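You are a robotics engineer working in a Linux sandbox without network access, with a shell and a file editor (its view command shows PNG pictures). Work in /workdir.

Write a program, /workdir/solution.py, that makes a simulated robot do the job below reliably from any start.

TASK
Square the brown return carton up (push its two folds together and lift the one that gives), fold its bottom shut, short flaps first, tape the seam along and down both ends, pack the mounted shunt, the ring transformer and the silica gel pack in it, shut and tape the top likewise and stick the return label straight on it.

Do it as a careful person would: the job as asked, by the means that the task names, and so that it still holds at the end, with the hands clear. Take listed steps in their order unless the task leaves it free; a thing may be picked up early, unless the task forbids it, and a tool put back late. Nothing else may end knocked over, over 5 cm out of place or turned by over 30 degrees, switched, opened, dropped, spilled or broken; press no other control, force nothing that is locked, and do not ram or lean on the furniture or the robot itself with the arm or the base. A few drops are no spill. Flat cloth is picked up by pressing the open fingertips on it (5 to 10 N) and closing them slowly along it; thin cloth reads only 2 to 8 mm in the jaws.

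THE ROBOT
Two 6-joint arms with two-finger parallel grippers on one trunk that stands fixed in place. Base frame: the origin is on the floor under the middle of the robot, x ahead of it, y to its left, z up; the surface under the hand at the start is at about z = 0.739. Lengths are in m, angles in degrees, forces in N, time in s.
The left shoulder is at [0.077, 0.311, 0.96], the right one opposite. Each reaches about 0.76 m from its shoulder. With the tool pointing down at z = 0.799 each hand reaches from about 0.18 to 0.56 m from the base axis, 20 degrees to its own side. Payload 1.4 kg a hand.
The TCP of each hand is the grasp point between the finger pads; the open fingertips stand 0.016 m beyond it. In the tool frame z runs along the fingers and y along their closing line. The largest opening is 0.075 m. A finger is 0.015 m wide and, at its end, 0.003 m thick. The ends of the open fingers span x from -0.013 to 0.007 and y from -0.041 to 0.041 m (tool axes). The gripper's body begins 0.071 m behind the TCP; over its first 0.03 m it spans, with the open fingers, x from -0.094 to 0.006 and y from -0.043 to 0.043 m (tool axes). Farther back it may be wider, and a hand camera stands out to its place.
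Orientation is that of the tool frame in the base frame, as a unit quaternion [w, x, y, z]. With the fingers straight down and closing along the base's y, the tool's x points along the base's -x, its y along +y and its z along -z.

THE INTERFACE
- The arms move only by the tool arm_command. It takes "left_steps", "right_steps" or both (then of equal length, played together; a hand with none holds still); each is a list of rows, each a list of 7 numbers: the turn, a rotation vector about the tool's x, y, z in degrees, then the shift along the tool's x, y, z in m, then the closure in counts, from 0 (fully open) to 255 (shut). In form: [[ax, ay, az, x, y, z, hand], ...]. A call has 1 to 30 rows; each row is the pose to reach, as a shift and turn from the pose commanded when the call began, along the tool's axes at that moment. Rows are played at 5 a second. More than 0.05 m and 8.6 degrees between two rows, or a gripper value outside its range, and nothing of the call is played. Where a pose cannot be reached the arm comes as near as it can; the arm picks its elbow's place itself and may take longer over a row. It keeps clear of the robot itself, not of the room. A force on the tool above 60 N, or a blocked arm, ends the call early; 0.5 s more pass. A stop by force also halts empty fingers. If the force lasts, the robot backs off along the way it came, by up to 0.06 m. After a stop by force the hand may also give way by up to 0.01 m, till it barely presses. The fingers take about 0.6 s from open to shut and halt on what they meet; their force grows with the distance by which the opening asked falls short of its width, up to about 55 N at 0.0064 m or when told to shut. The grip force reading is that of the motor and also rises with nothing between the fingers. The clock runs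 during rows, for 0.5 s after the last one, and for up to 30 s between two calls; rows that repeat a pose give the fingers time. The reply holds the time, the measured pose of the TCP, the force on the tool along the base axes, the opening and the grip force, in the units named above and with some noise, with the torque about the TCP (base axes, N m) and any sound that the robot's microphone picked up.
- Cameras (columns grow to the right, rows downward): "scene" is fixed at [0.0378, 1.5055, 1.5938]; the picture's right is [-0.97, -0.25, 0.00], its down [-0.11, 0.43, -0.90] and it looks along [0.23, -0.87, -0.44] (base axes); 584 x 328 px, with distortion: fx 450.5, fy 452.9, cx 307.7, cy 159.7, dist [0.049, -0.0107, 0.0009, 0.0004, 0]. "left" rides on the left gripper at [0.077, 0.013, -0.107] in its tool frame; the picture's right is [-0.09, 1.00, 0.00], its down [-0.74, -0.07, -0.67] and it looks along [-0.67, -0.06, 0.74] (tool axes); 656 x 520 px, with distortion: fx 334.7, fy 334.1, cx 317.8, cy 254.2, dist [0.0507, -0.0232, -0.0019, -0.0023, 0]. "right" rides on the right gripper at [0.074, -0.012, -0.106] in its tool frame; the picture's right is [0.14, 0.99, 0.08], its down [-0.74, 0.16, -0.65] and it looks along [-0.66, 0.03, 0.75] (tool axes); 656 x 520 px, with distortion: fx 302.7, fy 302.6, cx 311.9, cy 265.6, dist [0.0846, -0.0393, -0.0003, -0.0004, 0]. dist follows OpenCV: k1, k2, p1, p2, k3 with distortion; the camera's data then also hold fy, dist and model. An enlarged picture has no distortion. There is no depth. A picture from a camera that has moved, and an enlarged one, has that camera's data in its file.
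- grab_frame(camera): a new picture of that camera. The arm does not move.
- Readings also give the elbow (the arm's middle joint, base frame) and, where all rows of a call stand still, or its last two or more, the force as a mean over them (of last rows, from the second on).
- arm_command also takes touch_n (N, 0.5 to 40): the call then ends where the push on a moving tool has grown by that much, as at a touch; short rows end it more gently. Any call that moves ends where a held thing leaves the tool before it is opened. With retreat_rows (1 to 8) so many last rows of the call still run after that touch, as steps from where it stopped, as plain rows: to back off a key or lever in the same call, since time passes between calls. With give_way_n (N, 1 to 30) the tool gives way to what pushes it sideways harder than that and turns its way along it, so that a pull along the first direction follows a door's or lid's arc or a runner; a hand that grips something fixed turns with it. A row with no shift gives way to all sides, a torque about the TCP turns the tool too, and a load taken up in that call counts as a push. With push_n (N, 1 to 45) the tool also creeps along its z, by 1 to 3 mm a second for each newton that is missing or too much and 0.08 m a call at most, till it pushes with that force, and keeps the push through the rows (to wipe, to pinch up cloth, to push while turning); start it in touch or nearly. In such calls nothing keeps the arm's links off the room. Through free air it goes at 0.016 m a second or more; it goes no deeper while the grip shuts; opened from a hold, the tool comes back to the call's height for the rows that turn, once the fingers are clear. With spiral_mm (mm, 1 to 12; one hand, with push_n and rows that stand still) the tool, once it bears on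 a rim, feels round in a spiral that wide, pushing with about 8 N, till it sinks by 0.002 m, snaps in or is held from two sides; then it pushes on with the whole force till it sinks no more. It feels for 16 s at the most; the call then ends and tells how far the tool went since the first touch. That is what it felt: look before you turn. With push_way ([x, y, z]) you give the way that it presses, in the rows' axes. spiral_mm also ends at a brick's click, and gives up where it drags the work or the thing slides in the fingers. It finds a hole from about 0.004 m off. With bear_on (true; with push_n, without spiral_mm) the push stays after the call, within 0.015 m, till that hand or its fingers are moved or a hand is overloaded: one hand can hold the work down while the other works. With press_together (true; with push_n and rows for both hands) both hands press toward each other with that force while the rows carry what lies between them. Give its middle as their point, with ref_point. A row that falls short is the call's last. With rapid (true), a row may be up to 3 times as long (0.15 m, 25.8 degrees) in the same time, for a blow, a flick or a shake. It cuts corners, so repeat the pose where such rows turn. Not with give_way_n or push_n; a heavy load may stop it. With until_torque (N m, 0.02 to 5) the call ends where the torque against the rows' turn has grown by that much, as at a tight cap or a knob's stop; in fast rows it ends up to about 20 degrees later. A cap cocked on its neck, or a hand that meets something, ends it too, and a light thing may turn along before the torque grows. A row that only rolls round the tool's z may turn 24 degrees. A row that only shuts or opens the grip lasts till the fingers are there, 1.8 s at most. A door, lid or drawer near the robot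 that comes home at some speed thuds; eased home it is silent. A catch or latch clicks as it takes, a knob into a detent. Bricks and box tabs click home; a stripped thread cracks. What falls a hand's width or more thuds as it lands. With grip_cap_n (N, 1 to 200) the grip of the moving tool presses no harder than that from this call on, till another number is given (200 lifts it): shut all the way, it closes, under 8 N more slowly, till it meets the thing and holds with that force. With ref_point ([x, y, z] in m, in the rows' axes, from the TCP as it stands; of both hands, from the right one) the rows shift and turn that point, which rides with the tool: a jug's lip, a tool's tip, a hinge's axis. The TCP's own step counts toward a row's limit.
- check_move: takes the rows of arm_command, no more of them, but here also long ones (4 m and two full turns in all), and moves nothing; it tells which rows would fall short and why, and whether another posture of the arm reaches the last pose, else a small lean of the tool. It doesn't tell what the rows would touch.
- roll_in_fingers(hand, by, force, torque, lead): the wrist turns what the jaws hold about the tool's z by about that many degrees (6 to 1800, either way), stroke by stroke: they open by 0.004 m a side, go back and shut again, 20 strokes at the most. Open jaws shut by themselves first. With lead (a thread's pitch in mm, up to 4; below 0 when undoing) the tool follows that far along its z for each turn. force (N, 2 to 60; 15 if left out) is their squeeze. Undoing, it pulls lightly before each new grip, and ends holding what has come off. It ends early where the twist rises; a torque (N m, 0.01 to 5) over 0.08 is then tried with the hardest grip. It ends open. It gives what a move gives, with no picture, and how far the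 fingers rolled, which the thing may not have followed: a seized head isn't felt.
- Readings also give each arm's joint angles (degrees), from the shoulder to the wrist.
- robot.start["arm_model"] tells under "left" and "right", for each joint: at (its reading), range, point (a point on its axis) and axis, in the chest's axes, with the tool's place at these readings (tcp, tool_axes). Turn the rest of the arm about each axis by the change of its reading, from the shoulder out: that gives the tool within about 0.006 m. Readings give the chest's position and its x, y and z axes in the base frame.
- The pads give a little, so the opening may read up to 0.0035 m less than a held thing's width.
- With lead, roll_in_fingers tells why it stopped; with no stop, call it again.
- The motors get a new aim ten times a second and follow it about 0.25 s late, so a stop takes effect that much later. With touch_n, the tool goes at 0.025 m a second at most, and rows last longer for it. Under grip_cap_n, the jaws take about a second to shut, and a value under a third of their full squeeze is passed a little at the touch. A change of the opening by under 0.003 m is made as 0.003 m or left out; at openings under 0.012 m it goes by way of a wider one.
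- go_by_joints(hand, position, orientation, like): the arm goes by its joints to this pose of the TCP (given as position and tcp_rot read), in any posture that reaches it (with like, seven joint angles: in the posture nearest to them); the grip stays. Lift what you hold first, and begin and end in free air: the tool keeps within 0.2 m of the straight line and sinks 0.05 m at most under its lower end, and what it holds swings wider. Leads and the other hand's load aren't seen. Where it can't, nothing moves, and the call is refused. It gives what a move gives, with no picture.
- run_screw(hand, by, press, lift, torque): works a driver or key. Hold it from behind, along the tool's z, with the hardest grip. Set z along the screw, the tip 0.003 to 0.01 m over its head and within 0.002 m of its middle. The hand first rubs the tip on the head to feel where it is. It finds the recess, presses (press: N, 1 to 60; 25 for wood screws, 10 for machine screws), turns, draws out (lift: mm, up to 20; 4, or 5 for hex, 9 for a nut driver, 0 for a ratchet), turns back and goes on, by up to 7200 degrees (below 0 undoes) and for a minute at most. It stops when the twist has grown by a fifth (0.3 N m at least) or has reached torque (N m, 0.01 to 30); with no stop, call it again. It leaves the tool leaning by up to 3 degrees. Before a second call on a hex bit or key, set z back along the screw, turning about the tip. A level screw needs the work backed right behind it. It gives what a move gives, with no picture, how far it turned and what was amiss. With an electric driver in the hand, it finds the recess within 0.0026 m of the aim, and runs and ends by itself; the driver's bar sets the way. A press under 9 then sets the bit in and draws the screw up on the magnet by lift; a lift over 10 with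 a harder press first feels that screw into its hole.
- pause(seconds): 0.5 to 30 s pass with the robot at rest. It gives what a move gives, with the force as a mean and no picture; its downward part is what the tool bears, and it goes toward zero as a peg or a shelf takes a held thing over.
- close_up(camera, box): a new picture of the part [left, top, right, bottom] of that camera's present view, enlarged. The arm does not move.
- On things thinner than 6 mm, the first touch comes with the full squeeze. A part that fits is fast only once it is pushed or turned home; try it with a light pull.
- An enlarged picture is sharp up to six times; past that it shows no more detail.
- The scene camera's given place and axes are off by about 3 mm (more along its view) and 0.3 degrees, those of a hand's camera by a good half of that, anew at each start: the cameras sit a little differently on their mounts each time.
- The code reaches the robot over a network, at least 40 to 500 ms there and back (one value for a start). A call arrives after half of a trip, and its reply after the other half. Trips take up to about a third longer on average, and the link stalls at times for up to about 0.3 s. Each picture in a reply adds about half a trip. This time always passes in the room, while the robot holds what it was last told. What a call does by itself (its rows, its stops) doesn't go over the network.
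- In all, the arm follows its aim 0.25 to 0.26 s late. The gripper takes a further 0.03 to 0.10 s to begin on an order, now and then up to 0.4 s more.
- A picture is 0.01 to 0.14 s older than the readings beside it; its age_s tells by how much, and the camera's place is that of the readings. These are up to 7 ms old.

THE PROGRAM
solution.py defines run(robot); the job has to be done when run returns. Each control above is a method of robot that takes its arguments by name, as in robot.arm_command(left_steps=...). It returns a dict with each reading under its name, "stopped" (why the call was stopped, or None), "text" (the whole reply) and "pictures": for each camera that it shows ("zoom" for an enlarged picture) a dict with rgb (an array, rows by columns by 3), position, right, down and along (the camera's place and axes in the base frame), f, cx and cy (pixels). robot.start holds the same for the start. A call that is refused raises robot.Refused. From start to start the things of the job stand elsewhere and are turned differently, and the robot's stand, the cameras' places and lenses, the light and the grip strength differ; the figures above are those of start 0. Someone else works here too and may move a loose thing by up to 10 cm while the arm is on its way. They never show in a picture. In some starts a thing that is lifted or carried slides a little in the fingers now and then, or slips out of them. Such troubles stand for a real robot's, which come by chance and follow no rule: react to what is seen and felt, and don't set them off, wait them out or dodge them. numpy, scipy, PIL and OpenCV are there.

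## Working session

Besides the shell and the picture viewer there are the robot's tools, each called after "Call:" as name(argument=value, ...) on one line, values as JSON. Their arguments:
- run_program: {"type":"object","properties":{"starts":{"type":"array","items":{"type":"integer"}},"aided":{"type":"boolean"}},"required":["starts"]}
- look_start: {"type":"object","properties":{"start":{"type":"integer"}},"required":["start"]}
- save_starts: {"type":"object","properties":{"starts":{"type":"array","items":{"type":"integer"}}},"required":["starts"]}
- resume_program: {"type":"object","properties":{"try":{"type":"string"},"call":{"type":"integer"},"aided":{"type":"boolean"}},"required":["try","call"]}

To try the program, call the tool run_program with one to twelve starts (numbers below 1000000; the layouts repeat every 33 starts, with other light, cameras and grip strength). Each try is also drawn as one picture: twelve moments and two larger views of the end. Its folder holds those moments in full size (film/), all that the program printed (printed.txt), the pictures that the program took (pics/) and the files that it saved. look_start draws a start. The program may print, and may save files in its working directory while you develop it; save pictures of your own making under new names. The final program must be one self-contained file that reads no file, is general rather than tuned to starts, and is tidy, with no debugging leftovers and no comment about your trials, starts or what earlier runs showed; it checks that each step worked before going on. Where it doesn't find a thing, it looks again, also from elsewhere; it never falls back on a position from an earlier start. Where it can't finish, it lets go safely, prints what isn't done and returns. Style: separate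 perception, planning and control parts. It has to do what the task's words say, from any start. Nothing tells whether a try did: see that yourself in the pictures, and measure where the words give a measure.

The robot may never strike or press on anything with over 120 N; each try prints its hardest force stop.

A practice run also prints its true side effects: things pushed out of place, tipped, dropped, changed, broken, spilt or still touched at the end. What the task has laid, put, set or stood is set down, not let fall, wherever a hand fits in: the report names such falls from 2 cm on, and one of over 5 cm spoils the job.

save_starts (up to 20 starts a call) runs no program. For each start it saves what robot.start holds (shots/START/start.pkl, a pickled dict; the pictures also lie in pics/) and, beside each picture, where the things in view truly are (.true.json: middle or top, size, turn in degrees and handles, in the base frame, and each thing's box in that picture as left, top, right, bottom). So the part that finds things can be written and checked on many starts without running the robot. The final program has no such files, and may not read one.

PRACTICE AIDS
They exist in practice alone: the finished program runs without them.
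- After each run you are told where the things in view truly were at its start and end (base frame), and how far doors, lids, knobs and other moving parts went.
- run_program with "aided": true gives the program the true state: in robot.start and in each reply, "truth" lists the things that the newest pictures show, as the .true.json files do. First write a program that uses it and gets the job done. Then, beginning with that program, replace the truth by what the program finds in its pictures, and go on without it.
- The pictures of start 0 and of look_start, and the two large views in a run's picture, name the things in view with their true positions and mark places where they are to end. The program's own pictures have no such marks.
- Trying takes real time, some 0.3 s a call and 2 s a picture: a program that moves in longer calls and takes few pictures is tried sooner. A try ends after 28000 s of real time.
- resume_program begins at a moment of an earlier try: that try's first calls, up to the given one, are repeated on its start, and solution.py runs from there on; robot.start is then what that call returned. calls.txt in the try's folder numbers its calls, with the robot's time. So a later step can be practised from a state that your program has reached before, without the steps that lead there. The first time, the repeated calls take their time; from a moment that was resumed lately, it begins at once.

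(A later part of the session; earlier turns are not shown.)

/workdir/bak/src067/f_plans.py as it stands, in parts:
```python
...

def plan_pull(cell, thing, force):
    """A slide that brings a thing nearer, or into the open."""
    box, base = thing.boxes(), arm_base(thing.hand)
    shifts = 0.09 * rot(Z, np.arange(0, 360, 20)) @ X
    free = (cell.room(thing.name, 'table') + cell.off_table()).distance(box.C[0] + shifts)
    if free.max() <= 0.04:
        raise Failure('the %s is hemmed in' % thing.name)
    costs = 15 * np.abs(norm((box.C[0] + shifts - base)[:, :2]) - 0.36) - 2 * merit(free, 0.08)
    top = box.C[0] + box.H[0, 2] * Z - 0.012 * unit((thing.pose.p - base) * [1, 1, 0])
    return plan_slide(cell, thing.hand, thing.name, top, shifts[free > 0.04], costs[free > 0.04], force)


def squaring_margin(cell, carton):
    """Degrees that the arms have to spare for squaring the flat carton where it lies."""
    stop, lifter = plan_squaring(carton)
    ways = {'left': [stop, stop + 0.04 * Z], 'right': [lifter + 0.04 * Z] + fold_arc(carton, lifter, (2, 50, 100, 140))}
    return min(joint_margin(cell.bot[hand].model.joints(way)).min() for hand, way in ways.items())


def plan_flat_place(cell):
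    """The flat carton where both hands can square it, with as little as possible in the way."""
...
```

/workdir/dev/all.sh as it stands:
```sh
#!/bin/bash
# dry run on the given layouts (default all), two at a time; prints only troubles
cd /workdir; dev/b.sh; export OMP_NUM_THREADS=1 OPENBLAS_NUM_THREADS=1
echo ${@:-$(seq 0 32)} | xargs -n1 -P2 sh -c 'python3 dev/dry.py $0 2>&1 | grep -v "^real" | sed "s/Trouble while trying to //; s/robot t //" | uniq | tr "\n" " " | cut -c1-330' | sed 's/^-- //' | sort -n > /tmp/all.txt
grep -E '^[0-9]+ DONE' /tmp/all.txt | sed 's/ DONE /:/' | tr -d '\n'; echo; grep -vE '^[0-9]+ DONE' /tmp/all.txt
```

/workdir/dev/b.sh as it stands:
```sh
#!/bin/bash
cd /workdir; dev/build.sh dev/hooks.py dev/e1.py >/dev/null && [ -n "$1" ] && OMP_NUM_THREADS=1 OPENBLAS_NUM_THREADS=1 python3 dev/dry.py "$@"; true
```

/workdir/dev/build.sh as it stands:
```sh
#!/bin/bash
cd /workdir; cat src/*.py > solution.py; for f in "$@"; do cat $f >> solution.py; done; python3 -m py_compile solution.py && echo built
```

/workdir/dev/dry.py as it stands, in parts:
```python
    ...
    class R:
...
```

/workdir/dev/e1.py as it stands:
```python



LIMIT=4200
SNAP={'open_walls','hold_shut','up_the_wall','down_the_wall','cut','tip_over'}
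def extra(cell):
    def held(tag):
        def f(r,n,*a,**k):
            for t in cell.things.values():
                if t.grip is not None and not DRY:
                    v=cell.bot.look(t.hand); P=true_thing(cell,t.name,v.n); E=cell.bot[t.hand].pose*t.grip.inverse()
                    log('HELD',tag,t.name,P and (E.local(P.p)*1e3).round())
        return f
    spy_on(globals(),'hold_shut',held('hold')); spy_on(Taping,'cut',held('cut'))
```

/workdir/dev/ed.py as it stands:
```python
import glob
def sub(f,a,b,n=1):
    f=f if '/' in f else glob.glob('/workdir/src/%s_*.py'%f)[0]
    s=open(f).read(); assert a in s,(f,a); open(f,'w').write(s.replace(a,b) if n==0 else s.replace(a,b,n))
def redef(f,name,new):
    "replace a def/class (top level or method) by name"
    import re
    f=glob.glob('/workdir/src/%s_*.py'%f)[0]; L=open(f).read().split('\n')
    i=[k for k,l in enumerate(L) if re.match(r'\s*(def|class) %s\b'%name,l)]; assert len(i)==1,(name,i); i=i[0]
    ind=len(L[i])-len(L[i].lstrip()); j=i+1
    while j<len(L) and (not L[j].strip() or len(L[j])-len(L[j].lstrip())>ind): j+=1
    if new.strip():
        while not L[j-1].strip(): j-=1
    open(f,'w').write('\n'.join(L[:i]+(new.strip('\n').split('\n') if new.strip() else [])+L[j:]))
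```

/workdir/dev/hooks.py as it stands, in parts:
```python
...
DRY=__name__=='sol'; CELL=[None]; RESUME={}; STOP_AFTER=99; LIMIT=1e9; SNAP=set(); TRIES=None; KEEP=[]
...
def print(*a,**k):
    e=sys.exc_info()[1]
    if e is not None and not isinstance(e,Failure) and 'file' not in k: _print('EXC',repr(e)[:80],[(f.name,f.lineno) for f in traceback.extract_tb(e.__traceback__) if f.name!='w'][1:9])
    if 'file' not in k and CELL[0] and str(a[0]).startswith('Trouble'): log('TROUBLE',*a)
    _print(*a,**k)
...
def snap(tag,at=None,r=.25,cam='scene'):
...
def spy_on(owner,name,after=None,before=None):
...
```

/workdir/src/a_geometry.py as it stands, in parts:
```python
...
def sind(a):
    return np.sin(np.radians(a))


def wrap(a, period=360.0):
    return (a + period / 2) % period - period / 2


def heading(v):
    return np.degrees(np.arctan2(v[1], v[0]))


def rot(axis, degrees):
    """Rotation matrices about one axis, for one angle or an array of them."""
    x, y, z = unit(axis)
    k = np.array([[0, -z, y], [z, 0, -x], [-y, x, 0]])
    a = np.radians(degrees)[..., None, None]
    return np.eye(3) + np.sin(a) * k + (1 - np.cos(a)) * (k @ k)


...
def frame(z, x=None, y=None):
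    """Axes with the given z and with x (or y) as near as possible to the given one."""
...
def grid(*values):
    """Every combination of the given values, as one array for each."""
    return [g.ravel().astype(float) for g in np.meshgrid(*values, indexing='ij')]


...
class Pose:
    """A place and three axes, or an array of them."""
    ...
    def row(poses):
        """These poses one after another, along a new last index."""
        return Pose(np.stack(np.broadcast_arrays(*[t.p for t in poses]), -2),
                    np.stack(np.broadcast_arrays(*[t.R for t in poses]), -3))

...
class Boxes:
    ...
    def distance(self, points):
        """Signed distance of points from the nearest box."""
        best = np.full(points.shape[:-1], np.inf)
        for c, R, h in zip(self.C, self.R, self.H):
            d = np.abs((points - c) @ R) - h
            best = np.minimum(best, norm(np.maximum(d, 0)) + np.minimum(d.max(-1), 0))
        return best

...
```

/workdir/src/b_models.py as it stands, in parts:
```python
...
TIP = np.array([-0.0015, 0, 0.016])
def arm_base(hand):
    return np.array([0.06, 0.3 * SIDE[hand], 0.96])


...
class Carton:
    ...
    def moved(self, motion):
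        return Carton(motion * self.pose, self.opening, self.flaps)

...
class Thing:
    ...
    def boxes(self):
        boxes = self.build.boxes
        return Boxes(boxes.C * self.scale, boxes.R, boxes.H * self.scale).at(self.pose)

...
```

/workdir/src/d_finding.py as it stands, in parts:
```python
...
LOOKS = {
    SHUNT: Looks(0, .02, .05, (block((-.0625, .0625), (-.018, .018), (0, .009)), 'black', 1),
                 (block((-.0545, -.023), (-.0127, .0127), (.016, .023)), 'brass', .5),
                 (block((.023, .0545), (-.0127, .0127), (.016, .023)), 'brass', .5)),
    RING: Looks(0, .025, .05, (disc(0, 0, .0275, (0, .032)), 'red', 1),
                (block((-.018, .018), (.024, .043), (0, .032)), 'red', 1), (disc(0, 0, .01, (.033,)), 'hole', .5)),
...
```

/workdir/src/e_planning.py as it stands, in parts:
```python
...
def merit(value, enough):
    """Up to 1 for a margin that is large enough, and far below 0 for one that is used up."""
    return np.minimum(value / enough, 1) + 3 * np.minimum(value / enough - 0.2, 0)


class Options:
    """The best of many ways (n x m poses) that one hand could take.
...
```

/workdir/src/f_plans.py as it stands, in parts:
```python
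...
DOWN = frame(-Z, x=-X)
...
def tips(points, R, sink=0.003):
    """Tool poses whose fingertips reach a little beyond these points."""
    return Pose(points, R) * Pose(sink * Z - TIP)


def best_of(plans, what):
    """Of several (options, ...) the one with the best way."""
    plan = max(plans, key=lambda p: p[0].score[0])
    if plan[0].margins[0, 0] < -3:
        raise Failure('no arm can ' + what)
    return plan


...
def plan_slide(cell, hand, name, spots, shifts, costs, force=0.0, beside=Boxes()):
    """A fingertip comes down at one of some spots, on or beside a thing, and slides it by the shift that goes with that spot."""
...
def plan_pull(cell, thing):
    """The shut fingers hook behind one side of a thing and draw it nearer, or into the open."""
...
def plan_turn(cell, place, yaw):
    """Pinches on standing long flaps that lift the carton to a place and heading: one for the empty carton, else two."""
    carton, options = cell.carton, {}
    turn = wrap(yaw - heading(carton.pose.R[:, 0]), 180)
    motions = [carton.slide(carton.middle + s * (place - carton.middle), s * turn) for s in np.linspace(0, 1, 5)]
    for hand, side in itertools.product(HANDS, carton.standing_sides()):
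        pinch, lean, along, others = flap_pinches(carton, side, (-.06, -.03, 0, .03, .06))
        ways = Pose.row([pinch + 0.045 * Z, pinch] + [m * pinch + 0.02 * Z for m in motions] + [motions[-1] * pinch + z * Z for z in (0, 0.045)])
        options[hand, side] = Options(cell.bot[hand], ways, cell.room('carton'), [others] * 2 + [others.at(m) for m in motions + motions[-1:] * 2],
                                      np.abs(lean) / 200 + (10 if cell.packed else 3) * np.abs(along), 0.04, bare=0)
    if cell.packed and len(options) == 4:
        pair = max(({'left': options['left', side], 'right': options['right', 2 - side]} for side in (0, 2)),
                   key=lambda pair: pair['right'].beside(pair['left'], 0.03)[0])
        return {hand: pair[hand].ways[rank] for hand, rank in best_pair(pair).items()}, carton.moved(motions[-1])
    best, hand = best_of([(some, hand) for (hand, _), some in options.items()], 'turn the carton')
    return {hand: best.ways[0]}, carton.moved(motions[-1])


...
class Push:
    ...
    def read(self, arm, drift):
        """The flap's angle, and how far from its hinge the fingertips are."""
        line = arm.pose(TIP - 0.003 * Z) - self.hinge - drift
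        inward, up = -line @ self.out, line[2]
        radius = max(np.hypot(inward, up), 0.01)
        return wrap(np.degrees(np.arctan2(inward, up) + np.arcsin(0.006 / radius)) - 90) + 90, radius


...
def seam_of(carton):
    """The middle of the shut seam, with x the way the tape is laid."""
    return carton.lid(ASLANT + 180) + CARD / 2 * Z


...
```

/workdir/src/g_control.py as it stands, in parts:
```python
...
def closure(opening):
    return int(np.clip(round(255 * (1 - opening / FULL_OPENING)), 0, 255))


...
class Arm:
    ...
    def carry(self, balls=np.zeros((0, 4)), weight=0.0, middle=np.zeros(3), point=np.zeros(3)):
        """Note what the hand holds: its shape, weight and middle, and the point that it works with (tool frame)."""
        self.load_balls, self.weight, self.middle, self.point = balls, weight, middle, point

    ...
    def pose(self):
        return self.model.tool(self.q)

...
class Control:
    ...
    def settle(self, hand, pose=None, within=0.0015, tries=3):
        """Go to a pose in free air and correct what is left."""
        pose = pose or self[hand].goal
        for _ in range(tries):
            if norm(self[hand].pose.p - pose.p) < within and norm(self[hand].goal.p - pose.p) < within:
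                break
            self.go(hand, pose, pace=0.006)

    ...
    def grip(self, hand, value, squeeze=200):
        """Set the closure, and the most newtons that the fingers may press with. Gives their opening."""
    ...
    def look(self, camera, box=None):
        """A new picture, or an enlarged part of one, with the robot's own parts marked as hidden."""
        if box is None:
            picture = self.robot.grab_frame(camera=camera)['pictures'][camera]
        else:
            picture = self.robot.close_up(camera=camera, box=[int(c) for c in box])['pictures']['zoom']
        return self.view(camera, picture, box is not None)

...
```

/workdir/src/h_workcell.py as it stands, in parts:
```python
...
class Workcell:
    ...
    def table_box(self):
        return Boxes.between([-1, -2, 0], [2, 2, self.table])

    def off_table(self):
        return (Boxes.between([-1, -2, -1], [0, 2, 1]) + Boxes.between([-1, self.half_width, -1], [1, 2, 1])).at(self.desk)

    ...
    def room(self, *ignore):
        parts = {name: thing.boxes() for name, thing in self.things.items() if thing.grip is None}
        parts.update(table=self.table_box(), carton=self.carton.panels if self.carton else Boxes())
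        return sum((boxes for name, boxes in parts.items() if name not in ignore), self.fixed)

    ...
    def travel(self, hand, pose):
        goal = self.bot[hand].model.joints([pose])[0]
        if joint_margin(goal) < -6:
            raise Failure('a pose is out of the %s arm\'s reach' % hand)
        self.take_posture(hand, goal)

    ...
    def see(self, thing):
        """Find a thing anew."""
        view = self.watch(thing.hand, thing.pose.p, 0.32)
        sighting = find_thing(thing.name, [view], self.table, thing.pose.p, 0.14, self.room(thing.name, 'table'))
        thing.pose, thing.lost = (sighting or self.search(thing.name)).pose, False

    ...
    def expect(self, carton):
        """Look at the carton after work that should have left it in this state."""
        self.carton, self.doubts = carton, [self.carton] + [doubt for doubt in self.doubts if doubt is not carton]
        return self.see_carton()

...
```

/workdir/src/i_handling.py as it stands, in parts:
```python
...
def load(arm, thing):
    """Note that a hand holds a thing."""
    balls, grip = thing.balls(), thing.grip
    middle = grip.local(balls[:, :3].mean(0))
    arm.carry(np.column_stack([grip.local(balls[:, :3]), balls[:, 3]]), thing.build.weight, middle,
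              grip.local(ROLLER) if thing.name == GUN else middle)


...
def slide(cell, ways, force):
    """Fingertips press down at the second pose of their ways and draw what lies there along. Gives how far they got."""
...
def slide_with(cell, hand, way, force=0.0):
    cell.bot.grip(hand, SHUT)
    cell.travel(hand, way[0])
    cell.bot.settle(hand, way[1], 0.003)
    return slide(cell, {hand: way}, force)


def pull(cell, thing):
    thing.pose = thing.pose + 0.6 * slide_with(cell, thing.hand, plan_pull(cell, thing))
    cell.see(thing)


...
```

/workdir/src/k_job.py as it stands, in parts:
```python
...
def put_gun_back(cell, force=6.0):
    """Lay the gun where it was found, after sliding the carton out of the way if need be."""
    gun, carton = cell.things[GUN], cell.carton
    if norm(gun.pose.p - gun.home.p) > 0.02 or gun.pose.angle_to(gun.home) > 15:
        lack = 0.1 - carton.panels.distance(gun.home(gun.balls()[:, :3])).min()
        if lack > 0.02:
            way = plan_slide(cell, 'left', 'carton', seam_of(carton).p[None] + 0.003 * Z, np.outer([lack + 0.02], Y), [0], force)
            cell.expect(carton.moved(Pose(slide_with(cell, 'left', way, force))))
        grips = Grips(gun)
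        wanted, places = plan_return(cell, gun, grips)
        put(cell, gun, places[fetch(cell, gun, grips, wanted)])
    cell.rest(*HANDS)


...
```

```bash
cd /workdir && for n in 0 1 3 4 5 6 7 9 10 20 26; do grep "PAIR plan_turn" /tmp/dry/$n/log.txt | head -3| cut -d' ' -f5- | tr '\n' '|'; echo; done; sed -n 1,150p src/f_plans.py
```

```text
[ 13. 112.  44.] [ 27. 104.  20.] gap 37|[ 27. 123.  44.] [  3. 116.  40.] gap 23|
[  9. 111.  44.] [27. 90. 20.] gap 37|[ 25. 123.  44.] [  2. 105.  40.] gap 17|
[ 12. 112.  44.] [27. 89. 20.] gap 37|[ 26. 123.  44.] [  1. 114.  39.] gap 26|
[ 12. 111.  42.] [ 15. 108.  36.] gap 34|[ 26. 123.  44.] [  3. 108.  40.] gap 21|
[  6. 120.  44.] [26. 94. 20.] gap 37|[ 24. 112.  44.] [ 0. 98. 40.] gap 15|
[ 12. 112.  44.] [ 27. 108.  20.] gap 37|[ 26. 123.  44.] [  3. 108.  40.] gap 22|
[ 12. 112.  44.] [ 27. 121.  20.] gap 37|[ 24. 119.  44.] [  3. 108.  40.] gap 15|
[ 12. 113.  42.] [ 28. 116.  33.] gap 40|[ 25. 124.  44.] [  2. 109.  40.] gap 19|
[ 13. 112.  44.] [ 27. 105.  20.] gap 37|[ 26. 123.  44.] [  3. 117.  40.] gap 20|
[ 12. 111.  42.] [ 15. 108.  36.] gap 34|[ 23. 116.  43.] [ -1. 113.  44.] gap 29|[ 23. 112.  44.] [ -1. 115.  40.] gap 35|
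[ 15. 112.  42.] [ 21. 109.  36.] gap 34|[ 23. 111.  43.] [ -1. 108.  44.] gap 29|[ 23. 109.  44.] [ -1. 105.  44.] gap 36|
# ======================================================================== planning: the moves of the job

DOWN = frame(-Z, x=-X)
ACROSS, ASLANT, PACKING = -90.0, -28.0, -126.0
SHIFTS = {ACROSS: np.zeros(3), ASLANT: np.array([0.03, -0.04, 0]), PACKING: np.array([-0.005, 0.03, 0])}
LABEL_LANE = Boxes.between([-.06, -.2, -.075], [.06, 0, 0])


def tips(points, R, sink=0.003):
    """Tool poses whose fingertips reach a little beyond these points."""
    return Pose(points, R) * Pose(sink * Z - TIP)


def best_of(plans, what):
    """Of several (options, ...) the one with the best way."""
    plan = max(plans, key=lambda p: p[0].score[0])
    if plan[0].margins[0, 0] < -3:
        raise Failure('no arm can ' + what)
    return plan


def best_pair(options, enough=0.03):
    """For each hand the rank of the way that goes best with the other hand's."""
    _, right, left = options['right'].beside(options['left'], enough)
    return {'left': left, 'right': right}


class Grips:
    """The tool poses with which a thing can be taken. Askew jaws turn it as they close, to the pose `held`.

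    The first `square` grips are not askew; the others repeat these in the same order."""

    def __init__(self, thing):
        build = thing.build
        self.askew, lean, side, turn, shift = grid((0, -15, 15, -30, 30), range(-45, 31, 5), (0, 180), build.turns, build.shifts)
        spot = build.spot * thing.scale + vectors(shift, 0, 0.007 * np.abs(sind(lean)))
        self.held, self.taken = (tips(spot, rot(Z, side + turn + a) @ rot(Y, -lean) @ frame(-Z, x=X), 0) for a in (0, self.askew))
        self.opening, self.square = min(thing.width() + 0.035, FULL_OPENING), (self.askew == 0).sum()
        self.cost = np.abs(self.askew) / 20 + np.abs(lean) / 100 + np.abs(turn - turn.mean()) / 100 + 10 * np.abs(shift)
        self.possible = thing.width() / cosd(self.askew) + 0.03 * np.abs(sind(self.askew)) < self.opening - 0.008
        self.possible &= (self.askew == 0) | (len(build.turns) == 1)
        for poses, opening in ((self.taken, self.opening), (self.held, thing.width())):
            balls = gripper_balls(opening)
            self.possible &= (build.boxes[1:].distance(poses[:, None](balls[:, :3]) / thing.scale) - balls[:, 3]).min(1) > -0.003


def reach_options(cell, thing, poses, opening, cost=0.0):
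    """Ways straight down to tool poses at the table."""
    return Options(cell.bot[thing.hand], Pose.row([poses + 0.07 * Z, poses]), cell.room(thing.name, 'table'),
                   cell.table_box(), cost, opening, bare=0.03, keep=60, least=3)


def grip_scores(cell, thing, grips):
    """How good each grip is where the thing lies now."""
    scores = reach_options(cell, thing, thing.pose * grips.taken, grips.opening, grips.cost).scores
    return np.where(grips.possible & (scores + grips.cost > 2), scores, -np.inf)


def upright_scores(grips):
    return np.where(grips.possible & (grips.askew == 0) & (grips.held.R[:, 2, 2] < -0.9), 5 - grips.cost, -np.inf)


def work_zone(cell):
    """The room that the carton needs while it is stood up, turned and tipped."""
    return sum((Boxes(cell.spot + 0.02 * X, rot(Z, yaw), [.17, .075, .3]) for yaw in (0, 45, 90, 135)),
               Boxes(cell.spot + SHIFTS[ASLANT], rot(Z, ASLANT), [.19, .1, .3]))


def plan_parking(cell, thing, grips, now, wanted, zone):
    """A grip for now and a free place outside a zone from where one of the wanted grips can follow."""
    arm, balls = cell.bot[thing.hand], thing.balls()
    x, y, yaw = grid(np.arange(0.06, 0.46, 0.025), np.arange(-0.55, 0.54, 0.025), range(0, 360, 15))
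    places = cell.desk * Pose(vectors(x, y, LOOKS[thing.name].level), rot(Z, yaw))
    places = places[norm((places.p - arm_base(thing.hand))[:, :2]) < 0.62]
    centres = places[:, None](balls[:, :3])
    gap, spare = ((boxes.distance(centres) - balls[:, 3]).min(1) for boxes in (
        cell.room(thing.name, 'table') + zone, work_zone(cell) + LABEL_LANE.at(cell.things[LABEL].pose)))
    places, spare, gap = (a[gap > 0.008] for a in (places, spare, gap))
    if not len(gap) or not np.isfinite(wanted.max()):
        raise Failure('there is no free place for the ' + thing.name)

    def best_grips(scores):
        some = np.flatnonzero(np.isfinite(scores))
        some = some[np.argsort(-scores[some])]
        some = some[np.sort(np.unique(some % grips.square, return_index=True)[1])[:40]]
        margin = joint_margin(arm.model.joints(places[:, None] * grips.held[some] + 0.03 * Z))
        total = scores[some] + 2 * merit(margin, 25)
        return some[total.argmax(1)], total.max(1)

    (first, a), (second, b) = best_grips(now), best_grips(wanted)
    score = a + b + merit(gap, 0.04) + 2 * ramp(spare, -0.02, 0.01) - 2 * norm(places.p - thing.pose.p)
    few = np.argsort(-score)[:900]
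    score = score[few] + sum(reach_options(cell, thing, places[few] * grips.held[k[few]], grips.opening).scores
                             for k in (first, second))
    if not np.isfinite(score.max()):
        raise Failure('the %s cannot be set down within reach' % thing.name)
    return first[few[score.argmax()]], places[few[score.argmax()]]


def plan_putting(cell, thing):
    """A free place for a thing that is held."""
    grips = Grips(thing)
    same = np.where(norm(grips.held.p - thing.grip.p) + norm(grips.held.R - thing.grip.R).sum(1) < 1e-6, 0, -np.inf)
    return plan_parking(cell, thing, grips, same, same, work_zone(cell))[1]


def plan_return(cell, thing, grips):
    """How well each grip can lay a thing back about where it was found, and the place for each."""
    x, y, turn = grid((0, -.02, .02), (0, -.02, .02), (0, -18, 18))
    places = Pose(thing.home.p + vectors(x, y, 0), rot(Z, turn) @ thing.home.R)
    scores = np.array([grip_scores(cell, Thing(thing.name, place), grips)
                       - 100 * in_zone(Thing(thing.name, place), cell.room(thing.name, 'table')) for place in places])
    scores = np.where((grips.askew == 0) & (scores > -50), scores - (np.hypot(x, y) / 0.02 + np.abs(turn) / 18)[:, None], -np.inf)
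    if not np.isfinite(scores.max()):
        raise Failure('the place of the %s cannot be reached' % thing.name)
    return np.resize(scores.max(0)[:grips.square], len(grips.cost)), places[np.resize(scores.argmax(0)[:grips.square], len(grips.cost))]


def plan_retreat(cell, hand):
    """A pose a little way off from where a hand is, with as much room as can be had."""
    arm = cell.bot[hand]
    poses = arm.pose + 0.05 * unit(vectors(*grid((-1, 0, 1), (-1, 0, 1), (0.01, 1, 2))) - arm.pose.R[:, 2])
    q = arm.model.joints(poses)
    return poses[np.argmax(cell.space(hand).clearance(q) + np.minimum(joint_margin(q), 0))]


def plan_slide(cell, hand, name, spots, shifts, costs, force=0.0, beside=Boxes()):
    """A fingertip comes down at one of some spots, on or beside a thing, and slides it by the shift that goes with that spot."""
    k, way, lean, spin = (a.astype(int) for a in grid(range(len(spots)), (-20, 0, 20), range(0, 76, 5), range(0, 360, 30)))
    tip = tips(spots[k], rot(Z, heading(spots[0] - arm_base(hand)) + way) @ rot(Y, -lean) @ DOWN @ rot(Z, spin))
    cell.bot[hand].carry(point=TIP)
    options = Options(cell.bot[hand], Pose.row([tip + 0.04 * Z, tip, tip + shifts[k], tip + shifts[k] + 0.04 * Z]), cell.room(name),
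                      [beside] * 2 + [Boxes()] * 2, np.array(costs)[k] + lean / 200, forces=np.outer([0, 1, 1, 0], -force * Z), bare=0)
    return best_of([(options,)], 'reach the ' + name)[0].ways[0]


def plan_pull(cell, thing):
    """The shut fingers hook behind one side of a thing and draw it nearer, or into the open."""
    box, base = thing.boxes(), arm_base(thing.hand)
    side, veer, gap = grid(range(4), range(-30, 31, 15), (0.015, 0.026))
    ways = rot(Z, 90 * side + veer) @ box.R[0, :, 0]
    spots = box.C[0] + 0.004 * Z - ways * ((box.H[0, side.astype(int) % 2] + gap) / cosd(veer))[:, None]
    free = (cell.room(thing.name, 'table') + cell.off_table()).distance(box.C[0] + 0.08 * ways)
    if free.max() <= 0.04:
        raise Failure('the %s is hemmed in' % thing.name)
    costs = 15 * np.abs(norm((box.C[0] + 0.08 * ways - base)[:, :2]) - 0.36) - 2 * merit(free, 0.08) + np.abs(veer) / 100
    return plan_slide(cell, thing.hand, thing.name, *(a[free > 0.04] for a in (spots, 0.1 * ways, costs)), beside=box)


def squaring_margin(cell, carton):
```

```bash
cd /workdir && python3 - <<'E'
exec(open('dev/ed.py').read())
sub('f','''    """Pinches on standing long flaps that lift the carton to a place and heading: one for the empty carton, else two."""
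    carton, options = cell.carton, {}
    turn = wrap(yaw - heading(carton.pose.R[:, 0]), 180)
    motions = [carton.slide(carton.middle + s * (place - carton.middle), s * turn) for s in np.linspace(0, 1, 5)]
''','''    """Pinches on standing long flaps that lift the carton to a place and heading.

    The packed carton takes both hands, and they go only half the way of a wide turn."""
    carton, options = cell.carton, {}
    turn = wrap(yaw - heading(carton.pose.R[:, 0]), 180)
    shares = np.linspace(0, 0.5 if cell.packed and abs(turn) > 48 else 1, 5)
    motions = [carton.slide(carton.middle + s * (place - carton.middle), s * turn) for s in shares]
''')
E
dev/all.sh 2 21; for n in 2 21; do grep "PAIR plan_turn" /tmp/dry/$n/log.txt | head -3| cut -d' ' -f5- | tr '\n' '|'; echo; done; grep -A30 "===== 8" /tmp/dry/5/log.txt | cut -c1-200 | head -40; cat dev/drymore.py | head -60
```

```text
2:1390 21:1453 
[ 13. 112.  44.] [ 27. 106.  20.] gap 37|[ 27. 109.  30.] [ 11. 135.  44.] gap 42|[ 14. 107.  45.] [  8. 131.  44.] gap 33|
[ 10. 111.  44.] [27. 81. 20.] gap 37|[ 21. 110.  47.] [ 10. 135.  44.] gap 34|[ 16. 110.  45.] [  7. 131.  44.] gap 33|
308 t834 ===== 8 pack the silica gel pack
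308 t834 >pull silica gel pack
308 t834 PLAN reach the silica gel pack [ 5.  7. 10.] []
309 t835 GRIP left 0.002
313 t848  slid [-30.905 -95.105   0.   ] [array([-30.902, -95.106,   0.   ])]
314 t852 >pull silica gel pack
314 t852 PLAN reach the silica gel pack [  9. -19.  23.] []
314 t852 GRIP left 0.002
318 t864  slid [-30.905 -95.105   0.   ] [array([-30.902, -95.106,   0.   ])]
319 t867 >pull silica gel pack
319 t867 PLAN reach the silica gel pack [ 10. -30.  11.] []
319 t867 GRIP left 0.002
324 t885  slid [-30.905 -95.104   0.   ] [array([-30.902, -95.106,   0.   ])]
325 t889 >pull silica gel pack
325 t889 PLAN reach the silica gel pack [ 14. -31.  22.] []
325 t889 GRIP left 0.002
330 t906  slid [-30.904 -95.104   0.   ] [array([-30.902, -95.106,   0.   ])]
332 t915 >pull silica gel pack
332 t915 PLAN reach the silica gel pack [ 11. -33.  12.] []
332 t915 GRIP left 0.002
336 t928  slid [-54.465 -83.866   0.   ] [array([-54.464, -83.867,   0.   ])]
338 t940 >pull silica gel pack
338 t940 PLAN reach the silica gel pack [  5. -31.  14.] []
338 t940 GRIP left 0.002
342 t953  slid [-54.465 -83.866   0.   ] [array([-54.464, -83.867,   0.   ])]
343 t958 TROUBLE Trouble while trying to pack the silica gel pack: the silica gel pack cannot be brought within reach.
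343 t958 >let_go
346 t967 CARTON [0.463 0.03  0.8  ] yaw 52 up 1 op 88 fl [90 90 90 90  0  0  0  0]
346 t967 >pull silica gel pack
346 t967 FAIL best_of no arm can reach the silica gel pack
346 t967 FAIL pull no arm can reach the silica gel pack
if os.environ.get('DBG'):
    fw=Space.find_way
    def find_way(s,a,b,*k):
        try: return fw(s,a,b,*k)
        except Failure:
            c,r=arm_balls(s.model,np.array([a,b]),s.tool_balls)
            print('NOWAY',a.round(),b.round(),s.clearance(np.array([a,b])),(s.obstacles.distance(c)-r).min(1),(s.obstacles.distance(c)-r).argmin(1),s.model.tool(b).p,s.model.tool(b).R[:,2]); raise
    Space.find_way=find_way
    sm=Arm.sample
    def sample(a,steps,counts):
        try: return sm(a,steps,counts)
        except Failure:
            print('REACH',[(f.name,f.lineno) for f in __import__('traceback').extract_stack()[-5:-1]],a.aim.round(),a.model.joints([s.pose for s in steps]).round()); raise
    Arm.sample=sample
```

```bash
cd /workdir && cat dev/dry.py; head -12 /tmp/dry/5/log.txt | cut -c1-200; python3 - <<'E'
import json,glob
for n in (4,5,6,9,21,27,31):
    T={}
    for f in glob.glob('/workdir/shots/%d/**/*.true.json'%n,recursive=True):
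        d=json.load(open(f)); d=d if isinstance(d,list) else d.get('things',d)
        for t in d: T[t['name']]=t
    print(n,[(k[:8],T[k]['centre'][:2],round(T[k].get('yaw',0))) for k in T if any(s in k for s in('shunt','ring t','silica'))])
E
```

```text
# kinematic dry run of solution.py (reach and python errors only): dry.py start [start...]
import sys,re,os,pickle,glob,json,shutil,numpy as np
os.environ['OMP_NUM_THREADS']='1'
src=open(os.environ.get('SOL','/workdir/solution.py')).read()
for n in map(int,sys.argv[1:]):
    G={'__name__':'sol'}; exec(compile(src,'solution.py','exec'),G); globals().update({k:v for k,v in G.items() if k[0]!='_' and k not in('n','G','src')})
    d='/tmp/dry/%d'%n; shutil.rmtree(d,ignore_errors=True); os.makedirs(d); os.chdir(d); T=json.load(open('/workdir/dev/layouts.json'))[str(n)]
    class R:
        class Refused(Exception): pass
        def __init__(s):
            s.s0=pickle.load(open('/workdir/shots/%d/start.pkl'%n,'rb')); s.t=0
            s.p={h:read_pose(s.s0,h) for h in HANDS}; s.w={h:.075 for h in s.p}; s.start=s.reply(); s.start['pictures']=s.s0['pictures']
        def reply(s,stopped=None):
            o={'stopped':stopped,'time':s.t,'text':'','pictures':{}}
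            for h,p in s.p.items():
                q=Rotation.from_matrix(p.R).as_quat(); o.update({h+'_position':p.p,h+'_tcp_rot':q[[3,0,1,2]],h+'_force':[0,0,0],h+'_moment':[0,0,0],h+'_grip_width':max(s.w[h],.002),h+'_grip_force':0})
            return o
        def arm_command(s,**k):
            for h in s.p:
                if h+'_steps' in k:
                    rows=k[h+'_steps']; i=len(rows)//4 if 'touch_n' in k else len(rows)-1; r=rows[i]; s.p[h]=s.p[h]*Pose(r[3:6],turn_matrix(r[:3])); s.w[h]=.075*(1-r[6]/255)
            s.t+=len(rows)*.2+.8; return s.reply('stopped in row %d as was asked'%(i+1) if 'touch_n' in k else None)
        def pause(s,seconds): return s.reply()
        def go_by_joints(s,**k): return s.reply()
    rng=np.random.default_rng(n)
    def survey(c):
        c.table=T['table']; P=lambda k,z:Pose([*T[k][:2],c.table+z],rot(Z,T[k][2]))
        c.carton=Carton(P('carton',.002)); c.rest(*HANDS); desk=P('desk',0); c.lay_out(desk,.6,desk*Pose([.46,0,0],LEAFLET_TILT))
        for k in BUILDS: c.things[k]=Thing(k,P(k,LOOKS[k].level))
    def see_carton(c,*a,**k):
        c.carton=c.carton.moved(c.carton.slide(c.carton.middle+rng.normal(0,.004,3),rng.normal(0,1.5))); c.doubts=[]; return [c.carton_view(h) for h in HANDS]
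    play=Control._play
    def _play(b,plans,*a,**k):
        r=play(b,plans,*a,**k)
        for h in plans: b[h].q=b[h].aim
        return r
    def read(a,reply):
        if a.q is None: p=read_pose(reply,a.hand); a.q=inverse(a.hand,p.p,p.R)
        a.opening,a.felt=reply[a.hand+'_grip_width'],np.zeros(3)
    class V: pass
    Control._play=_play; Arm.read=read; Control.look=lambda *a:V()
    Workcell.survey=survey; Workcell.see_carton=see_carton; Workcell.glance=lambda c,t:True; Workcell.check_carton=lambda c,h:None
    Workcell.see=lambda c,t:c.watch(t.hand,t.pose.p,.32)
    Workcell.find_inside=lambda c,t:c.watch(t.hand,carton_floor(c).p,.38) and True
    def find_label(c):
        top=seam_of(c.carton); [c.watch(h,top.p,.3) for h in HANDS]; c.nl=getattr(c,'nl',0)+1; return top*Pose(.031*Y,rot(Z,90)) if c.nl>1 else None
    G['find_label']=find_label
    G['check_hold']=lambda *a:None; G['is_taped']=lambda *a:True; G['STEPS']=(('find',survey),)+STEPS[1:]
    exec(open('/workdir/dev/drymore.py').read())
    print('--',n,end=' '); r=R(); G['run'](r); print('robot t %.0f'%r.t,flush=True)
0 t0 ===== 0 find
4 t7 DESK [0.356 0.002 0.742] 9.74999999998031 0.6 leaflet [0.81  0.08  0.742]
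5 t7 ===== 1 square the carton up
5 t7 FLATPLACE [0.467 0.126] -68 [0.497 0.12 ] -85
5 t7 >drag_flat
5 t7 PAIR plan_drag [ 31. 103.  inf] [24. 87. inf] gap 116
6 t8 GRIP left 0.002
8 t14 GRIP right 0.002
11 t25  slid [ 1.629 15.032  0.   ] [array([38.803, 23.898,  0.   ]), array([-35.545,   6.167,   0.   ])]
13 t33 CARTON [0.5   0.04  0.749] yaw -84 up None op 2 fl [0 0 0 0 0 0 0 0]
13 t33 >open_walls
15 t38 GRIP left 0.002
4 [('mounted ', [0.529, 0.278], 79), ('ring tra', [0.458, 0.356], 175), ('silica g', [0.72, 0.2], 60)]
5 [('mounted ', [0.417, 0.38], 33), ('ring tra', [0.569, 0.372], -101), ('silica g', [0.759, 0.108], 42)]
6 [('mounted ', [0.541, 0.314], -90), ('ring tra', [0.761, 0.179], -79), ('silica g', [0.443, 0.252], 95)]
9 [('mounted ', [0.491, 0.417], -88), ('ring tra', [0.707, 0.185], -98), ('silica g', [0.705, 0.329], 49)]
21 [('mounted ', [0.477, 0.356], 151), ('ring tra', [0.376, 0.284], 3), ('silica g', [0.693, 0.295], 164)]
27 [('mounted ', [0.649, 0.01], -27), ('ring tra', [0.452, 0.137], 120), ('silica g', [0.613, 0.124], 94)]
31 [('mounted ', [0.544, 0.424], -143), ('ring tra', [0.38, 0.368], 31), ('silica g', [0.672, 0.479], 23)]
```

```bash
cd /workdir && for n in $(seq 0 32); do [ $n != 5 ] && grep -A3 ">pull" /tmp/dry/$n/log.txt | grep -v GRIP | cut -d' ' -f3- | cut -c1-60 | tr '\n' '|' | sed "s/^/$n: /;s/$/\n/"; done; sed -n '/^BUILDS/,/^class Thing/p' src/b_models.py; sed -n '/^def plan_tip_over/,/^def carton_walls/p' src/f_plans.py; cat runs/067_start38/ckpts.txt | cut -c1-20
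```

```text
4: >pull silica gel pack|PLAN reach the silica gel pack [16.  9.  3.] []| slid [-86.606 -50.      0.   ] [array([-86.603, -50.   ,   |>pull silica gel pack|PLAN reach the silica gel pack [15. 12.  2.] []| slid [-86.61   50.002   0.   ] [array([-86.603,  50.   ,   |>pull silica gel pack|PLAN reach the silica gel pack [21. 14.  9.] []| slid [-86.609  50.001   0.   ] [array([-86.603,  50.   ,   |
6: >pull ring transformer|PLAN reach the ring transformer [20. 17.  6.] []| slid [ 6.97  99.757  0.   ] [array([ 6.976, 99.756,  0.   ]|>pull ring transformer|PLAN reach the ring transformer [14. 17. 12.] []| slid [-19.085  98.163   0.   ] [array([-19.081,  98.163,   |>pull ring transformer|PLAN reach the ring transformer [16. 18. 12.] []| slid [-43.842  89.88    0.   ] [array([-43.837,  89.879,   |
11: >pull silica gel pack|PLAN reach the silica gel pack [14. 14.  8.] []| slid [-99.626   8.715   0.   ] [array([-99.619,   8.716,   |
BUILDS = {
    SHUNT: Build('left', [([-.0625, -.018, 0], [.0625, .018, .031])], [[x, 0, .016, .019] for x in np.linspace(-.048, .048, 5)],
                 2.0, [0, 0, .006], .036, 40),
    RING: Build('left', [([-.028, -.028, 0], [.028, .028, .037]), ([-.019, .024, 0], [.019, .044, .037])],
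                ring_of_balls(0, 0, .018, .01, .02) + [[0, .028, .018, .02]], 1.5, [0, 0, .008], .056, 30, (50, 70, 90, 110, 130)),
    SILICA: Build('left', [([-.0425, -.026, 0], [.0425, .026, .028])],
                  [[x, y, .014, .016] for x in (-.028, 0, .028) for y in (-.012, .012)], 0.5, [0, 0, .008], .052, 6,
                  shifts=(0, -.02, .02)),
    GUN: Build('right', [([-.154, -.029, -.022], [-.02, -.006, .022]), ([-.02, -.046, -.029], [.088, .062, .029]),
                         ([.088, -.063, -.029], [.154, -.02, .027])],
               [[x, -.0175, 0, .024] for x in (-.135, -.1, -.065, -.03)] + ring_of_balls(.034, .008, 0, .028, .031)
               + [[.105, -.04, 0, .027], [.135, -.045, 0, .027]], 4.2, [-.05, -.0175, -.0115], .022),
    LABEL: Build('right', [([-.06, -.04, -.075], [.06, .085, 0]), ([-.038, -.057, -.004], [.038, -.04, 0])])}


class Thing:
def plan_tip_over(cell, force):
    """Two finger pads take the long walls near a top corner and tip the carton over its far short edge.

    Gives each hand's way and pad, the direction from the right pad to the left one, and the carton's motion."""
    carton = cell.carton
    start = Pose(carton.middle, carton.lid(ASLANT).R)
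    local, left = carton.panels.at(start.inverse()), start.R[:, 1]
    shares = np.array([0, 0, .17, .33, .5, .67, .83, 1, 1])
    gaps = np.array([.025, 0, 0, 0, 0, 0, 0, 0, .025])
    edge = np.array([LENGTH / 2 + CARD, 0, cell.table - start.p[2]])
    way = [start * (Pose().turned(rot(Y, 90 * s), edge) - 0.2 * min(1.7 * s, 1) * X) for s in shares]
    tilt, roll, lag, finger = grid((40, 50, 60, 70), range(-100, 21, 10), (0, 15, 30, 45), (1, -1))
    pads, options = TIP + np.outer(finger, Y) * FULL_OPENING / 2, {}
    for hand, s in SIDE.items():
        ways = Pose.row([w * Pose([-.09, s * (.091 + gap), .034], rot(Y, roll + lag * ramp(share, .17, .67) - 90 * share)
                                  @ rot(X, -s * tilt) @ frame(-Z, y=s * Y) @ rot(Z, 90 - 90 * finger)) * Pose(-pads)
                         for w, gap, share in zip(way, gaps, shares)])
        cell.bot[hand].carry(point=TIP)
        options[hand] = Options(cell.bot[hand], ways, cell.room('carton'), [local.at(w) for w in way], -lag / 150,
                                FULL_OPENING, np.outer(gaps == 0, -s * force * left), bare=0)
    plans = {hand: (options[hand].ways[rank] - 0.012 * SIDE[hand] * left, pads[options[hand].index[rank]])
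             for hand, rank in best_pair(options).items()}
    return plans, left, way[-1] * start.inverse()


def carton_walls(cell):
1 67 166.8 28.335728
2 108 254.8 -2.72791
3 323 687.6 12.30040
4 405 858.2 -13.6458
5 499 1051.5 28.5567
6 552 1181.1 -9.3416
7 575 1233.5 24.1401
8 597 1285.4 -3.9265
9 751 1696.0 -3.0398
10 825 1840.0 -7.346
11 1013 2227.0 30.87
12 1082 2373.4 20.06
13 1130 2479.5 3.519
14 1158 2545.5 -16.1
```

```bash
cd /workdir && python3 - <<'E'
exec(open('dev/ed.py').read())
redef('f','plan_slide','''def plan_slide(cell, hand, shift, force):
    """A fingertip comes down on the shut carton and slides it."""
    top = seam_of(cell.carton).p + 0.003 * Z
    veer, lean, spin = grid((-20, 0, 20), range(0, 76, 5), range(0, 360, 30))
    tip = tips(top, rot(Z, heading(top - arm_base(hand)) + veer) @ rot(Y, -lean) @ DOWN @ rot(Z, spin))
    cell.bot[hand].carry(point=TIP)
    options = Options(cell.bot[hand], Pose.row([tip + 0.04 * Z, tip, tip + shift, tip + shift + 0.04 * Z]), cell.room('carton'),
                      cost=lean / 200, forces=np.outer([0, 1, 1, 0], -force * Z))
    return best_of([(options,)], 'slide the carton')[0].ways[0]
''')
redef('f','plan_pull','''def plan_pull(cell, thing, force):
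    """The upper finger's pad, which grips better than the table, draws a far thing nearer by its top.

    The lower finger stays in front of it. Gives the way and the fingers' opening."""
    box, balls, drop = thing.boxes(), thing.balls(), LOOKS[thing.name].top - 0.005
    veer, drift, lean, finger = grid(range(-30, 31, 10), (-30, 0, 30), range(35, 71, 5), (1, -1))
    facing = rot(Z, heading(box.C[0] - arm_base(thing.hand)) + veer)
    x, y, _ = np.moveaxis((thing.pose(balls[:, :3]) - box.C[0]) @ facing, 2, 0)
    spare = (balls[:, 3] + 0.005) ** 2 - y ** 2
    front = np.where(spare > 0, x + 0.006 - np.sqrt(np.abs(spare)), 0).min(1)
    opening, shift = drop / sind(lean), -0.1 * (facing @ rot(Z, drift))[..., 0]
    pose = Pose(box.C[0] + (box.H[0, 2] - drop) * Z + front[:, None] * facing[..., 0],
                facing @ rot(Y, -lean) @ frame(-Z, y=X) @ rot(Z, 90 - 90 * finger)) * Pose(np.outer(finger * opening / 2, Y) - TIP)
    ways = Pose.row([pose + 0.015 * Z - 0.04 * pose.R[..., 2], pose + 0.003 * Z, pose + shift, pose + 1.2 * shift + 0.04 * Z])
    free = (cell.room(thing.name, 'table') + cell.off_table()).distance(box.C[0] + np.linspace(0.5 * shift, shift, 3)).min(0)
    cell.bot[thing.hand].carry(point=TIP)
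    options = Options(cell.bot[thing.hand], ways, cell.room(thing.name, 'table'), cell.table_box(),
                      lean / 30 + np.abs(drift) / 60 - 2 * merit(free, 0.08), 0.03, np.outer([0, 1, 1, 0], -force * Z), bare=0.03)
    return best_of([(options,)], 'reach the ' + thing.name)[0].ways[0], opening[options.index[0]]
''')
redef('i','slide_with','''def slide_with(cell, hand, way, opening, force):
    cell.bot.grip(hand, closure(opening))
    cell.travel(hand, way[0])
    cell.bot.settle(hand)
    cell.bot.settle(hand, way[1], 0.003)
    return slide(cell, {hand: way}, force)
''')
redef('i','pull','''def pull(cell, thing, force=4.0):
    thing.lost = True
    thing.pose = thing.pose + 0.8 * slide_with(cell, thing.hand, *plan_pull(cell, thing, force), force)
    cell.see(thing)
''')
sub('k','''            way = plan_slide(cell, 'left', 'carton', seam_of(carton).p[None] + 0.003 * Z, np.outer([lack + 0.02], Y), [0], force)
            cell.expect(carton.moved(Pose(slide_with(cell, 'left', way, force))))
''','''            way = plan_slide(cell, 'left', (lack + 0.02) * Y, force)
            cell.expect(carton.moved(Pose(slide_with(cell, 'left', way, 0, force))))
''')
E
dev/all.sh 4 5 6 11;  for n in 4 5 6 11; do grep -A3 ">pull" /tmp/dry/$n/log.txt | grep -v GRIP | cut -d' ' -f3- | cut -c1-60 | head -12| tr '\n' '|' | sed "s/^/$n: /;s/$/\n/"; done
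```

```text
4:1532 5:1541 6:1499 11:1489 
4: >pull silica gel pack|PLAN reach the silica gel pack [20. 37. 23.] []| slid [-94.775  31.923  -3.   ] [array([-94.768,  31.922,  -|PARK silica gel pack [0.558 0.248] -85|
5: >pull silica gel pack|PLAN reach the silica gel pack [ 9. 22. 17.] []| slid [-81.56   57.871  -3.   ] [array([-81.554,  57.87 ,  -|>pull silica gel pack|PLAN reach the silica gel pack [20. 29. 14.] []| slid [-73.203  68.132  -3.   ] [array([-73.198,  68.133,  -|>pull silica gel pack|PLAN reach the silica gel pack [41. 29. 18.] []| slid [-77.71   62.944  -3.   ] [array([-77.704,  62.945,  -|>pick silica gel pack|
6: >pull ring transformer|PLAN reach the ring transformer [17. 43. 30.] []| slid [-93.961  34.243  -3.   ] [array([-93.955,  34.242,  -|PARK ring transformer [0.48  0.471] -28|
11: >pull silica gel pack|PLAN reach the silica gel pack [42. 57. 23.] []| slid [-89.083  45.442  -3.   ] [array([-89.078,  45.444,  -|>pick silica gel pack|
```

```bash
cd /workdir && cat >> dev/e1.py <<'E'
    def pulling(c,ways,f):
        if not DRY and any(f.name=='pull' for f in traceback.extract_stack()):
            h=list(ways)[0]; c.bot.look(h); snap('pull',at=c.bot[h].pose.p,r=.12)
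    spy_on(globals(),'slide',before=pulling)
E
dev/b.sh 0; cp -r src bak/src068
```

```text
-- 0 DONE
real 25 cpu 25
robot t 1467
```

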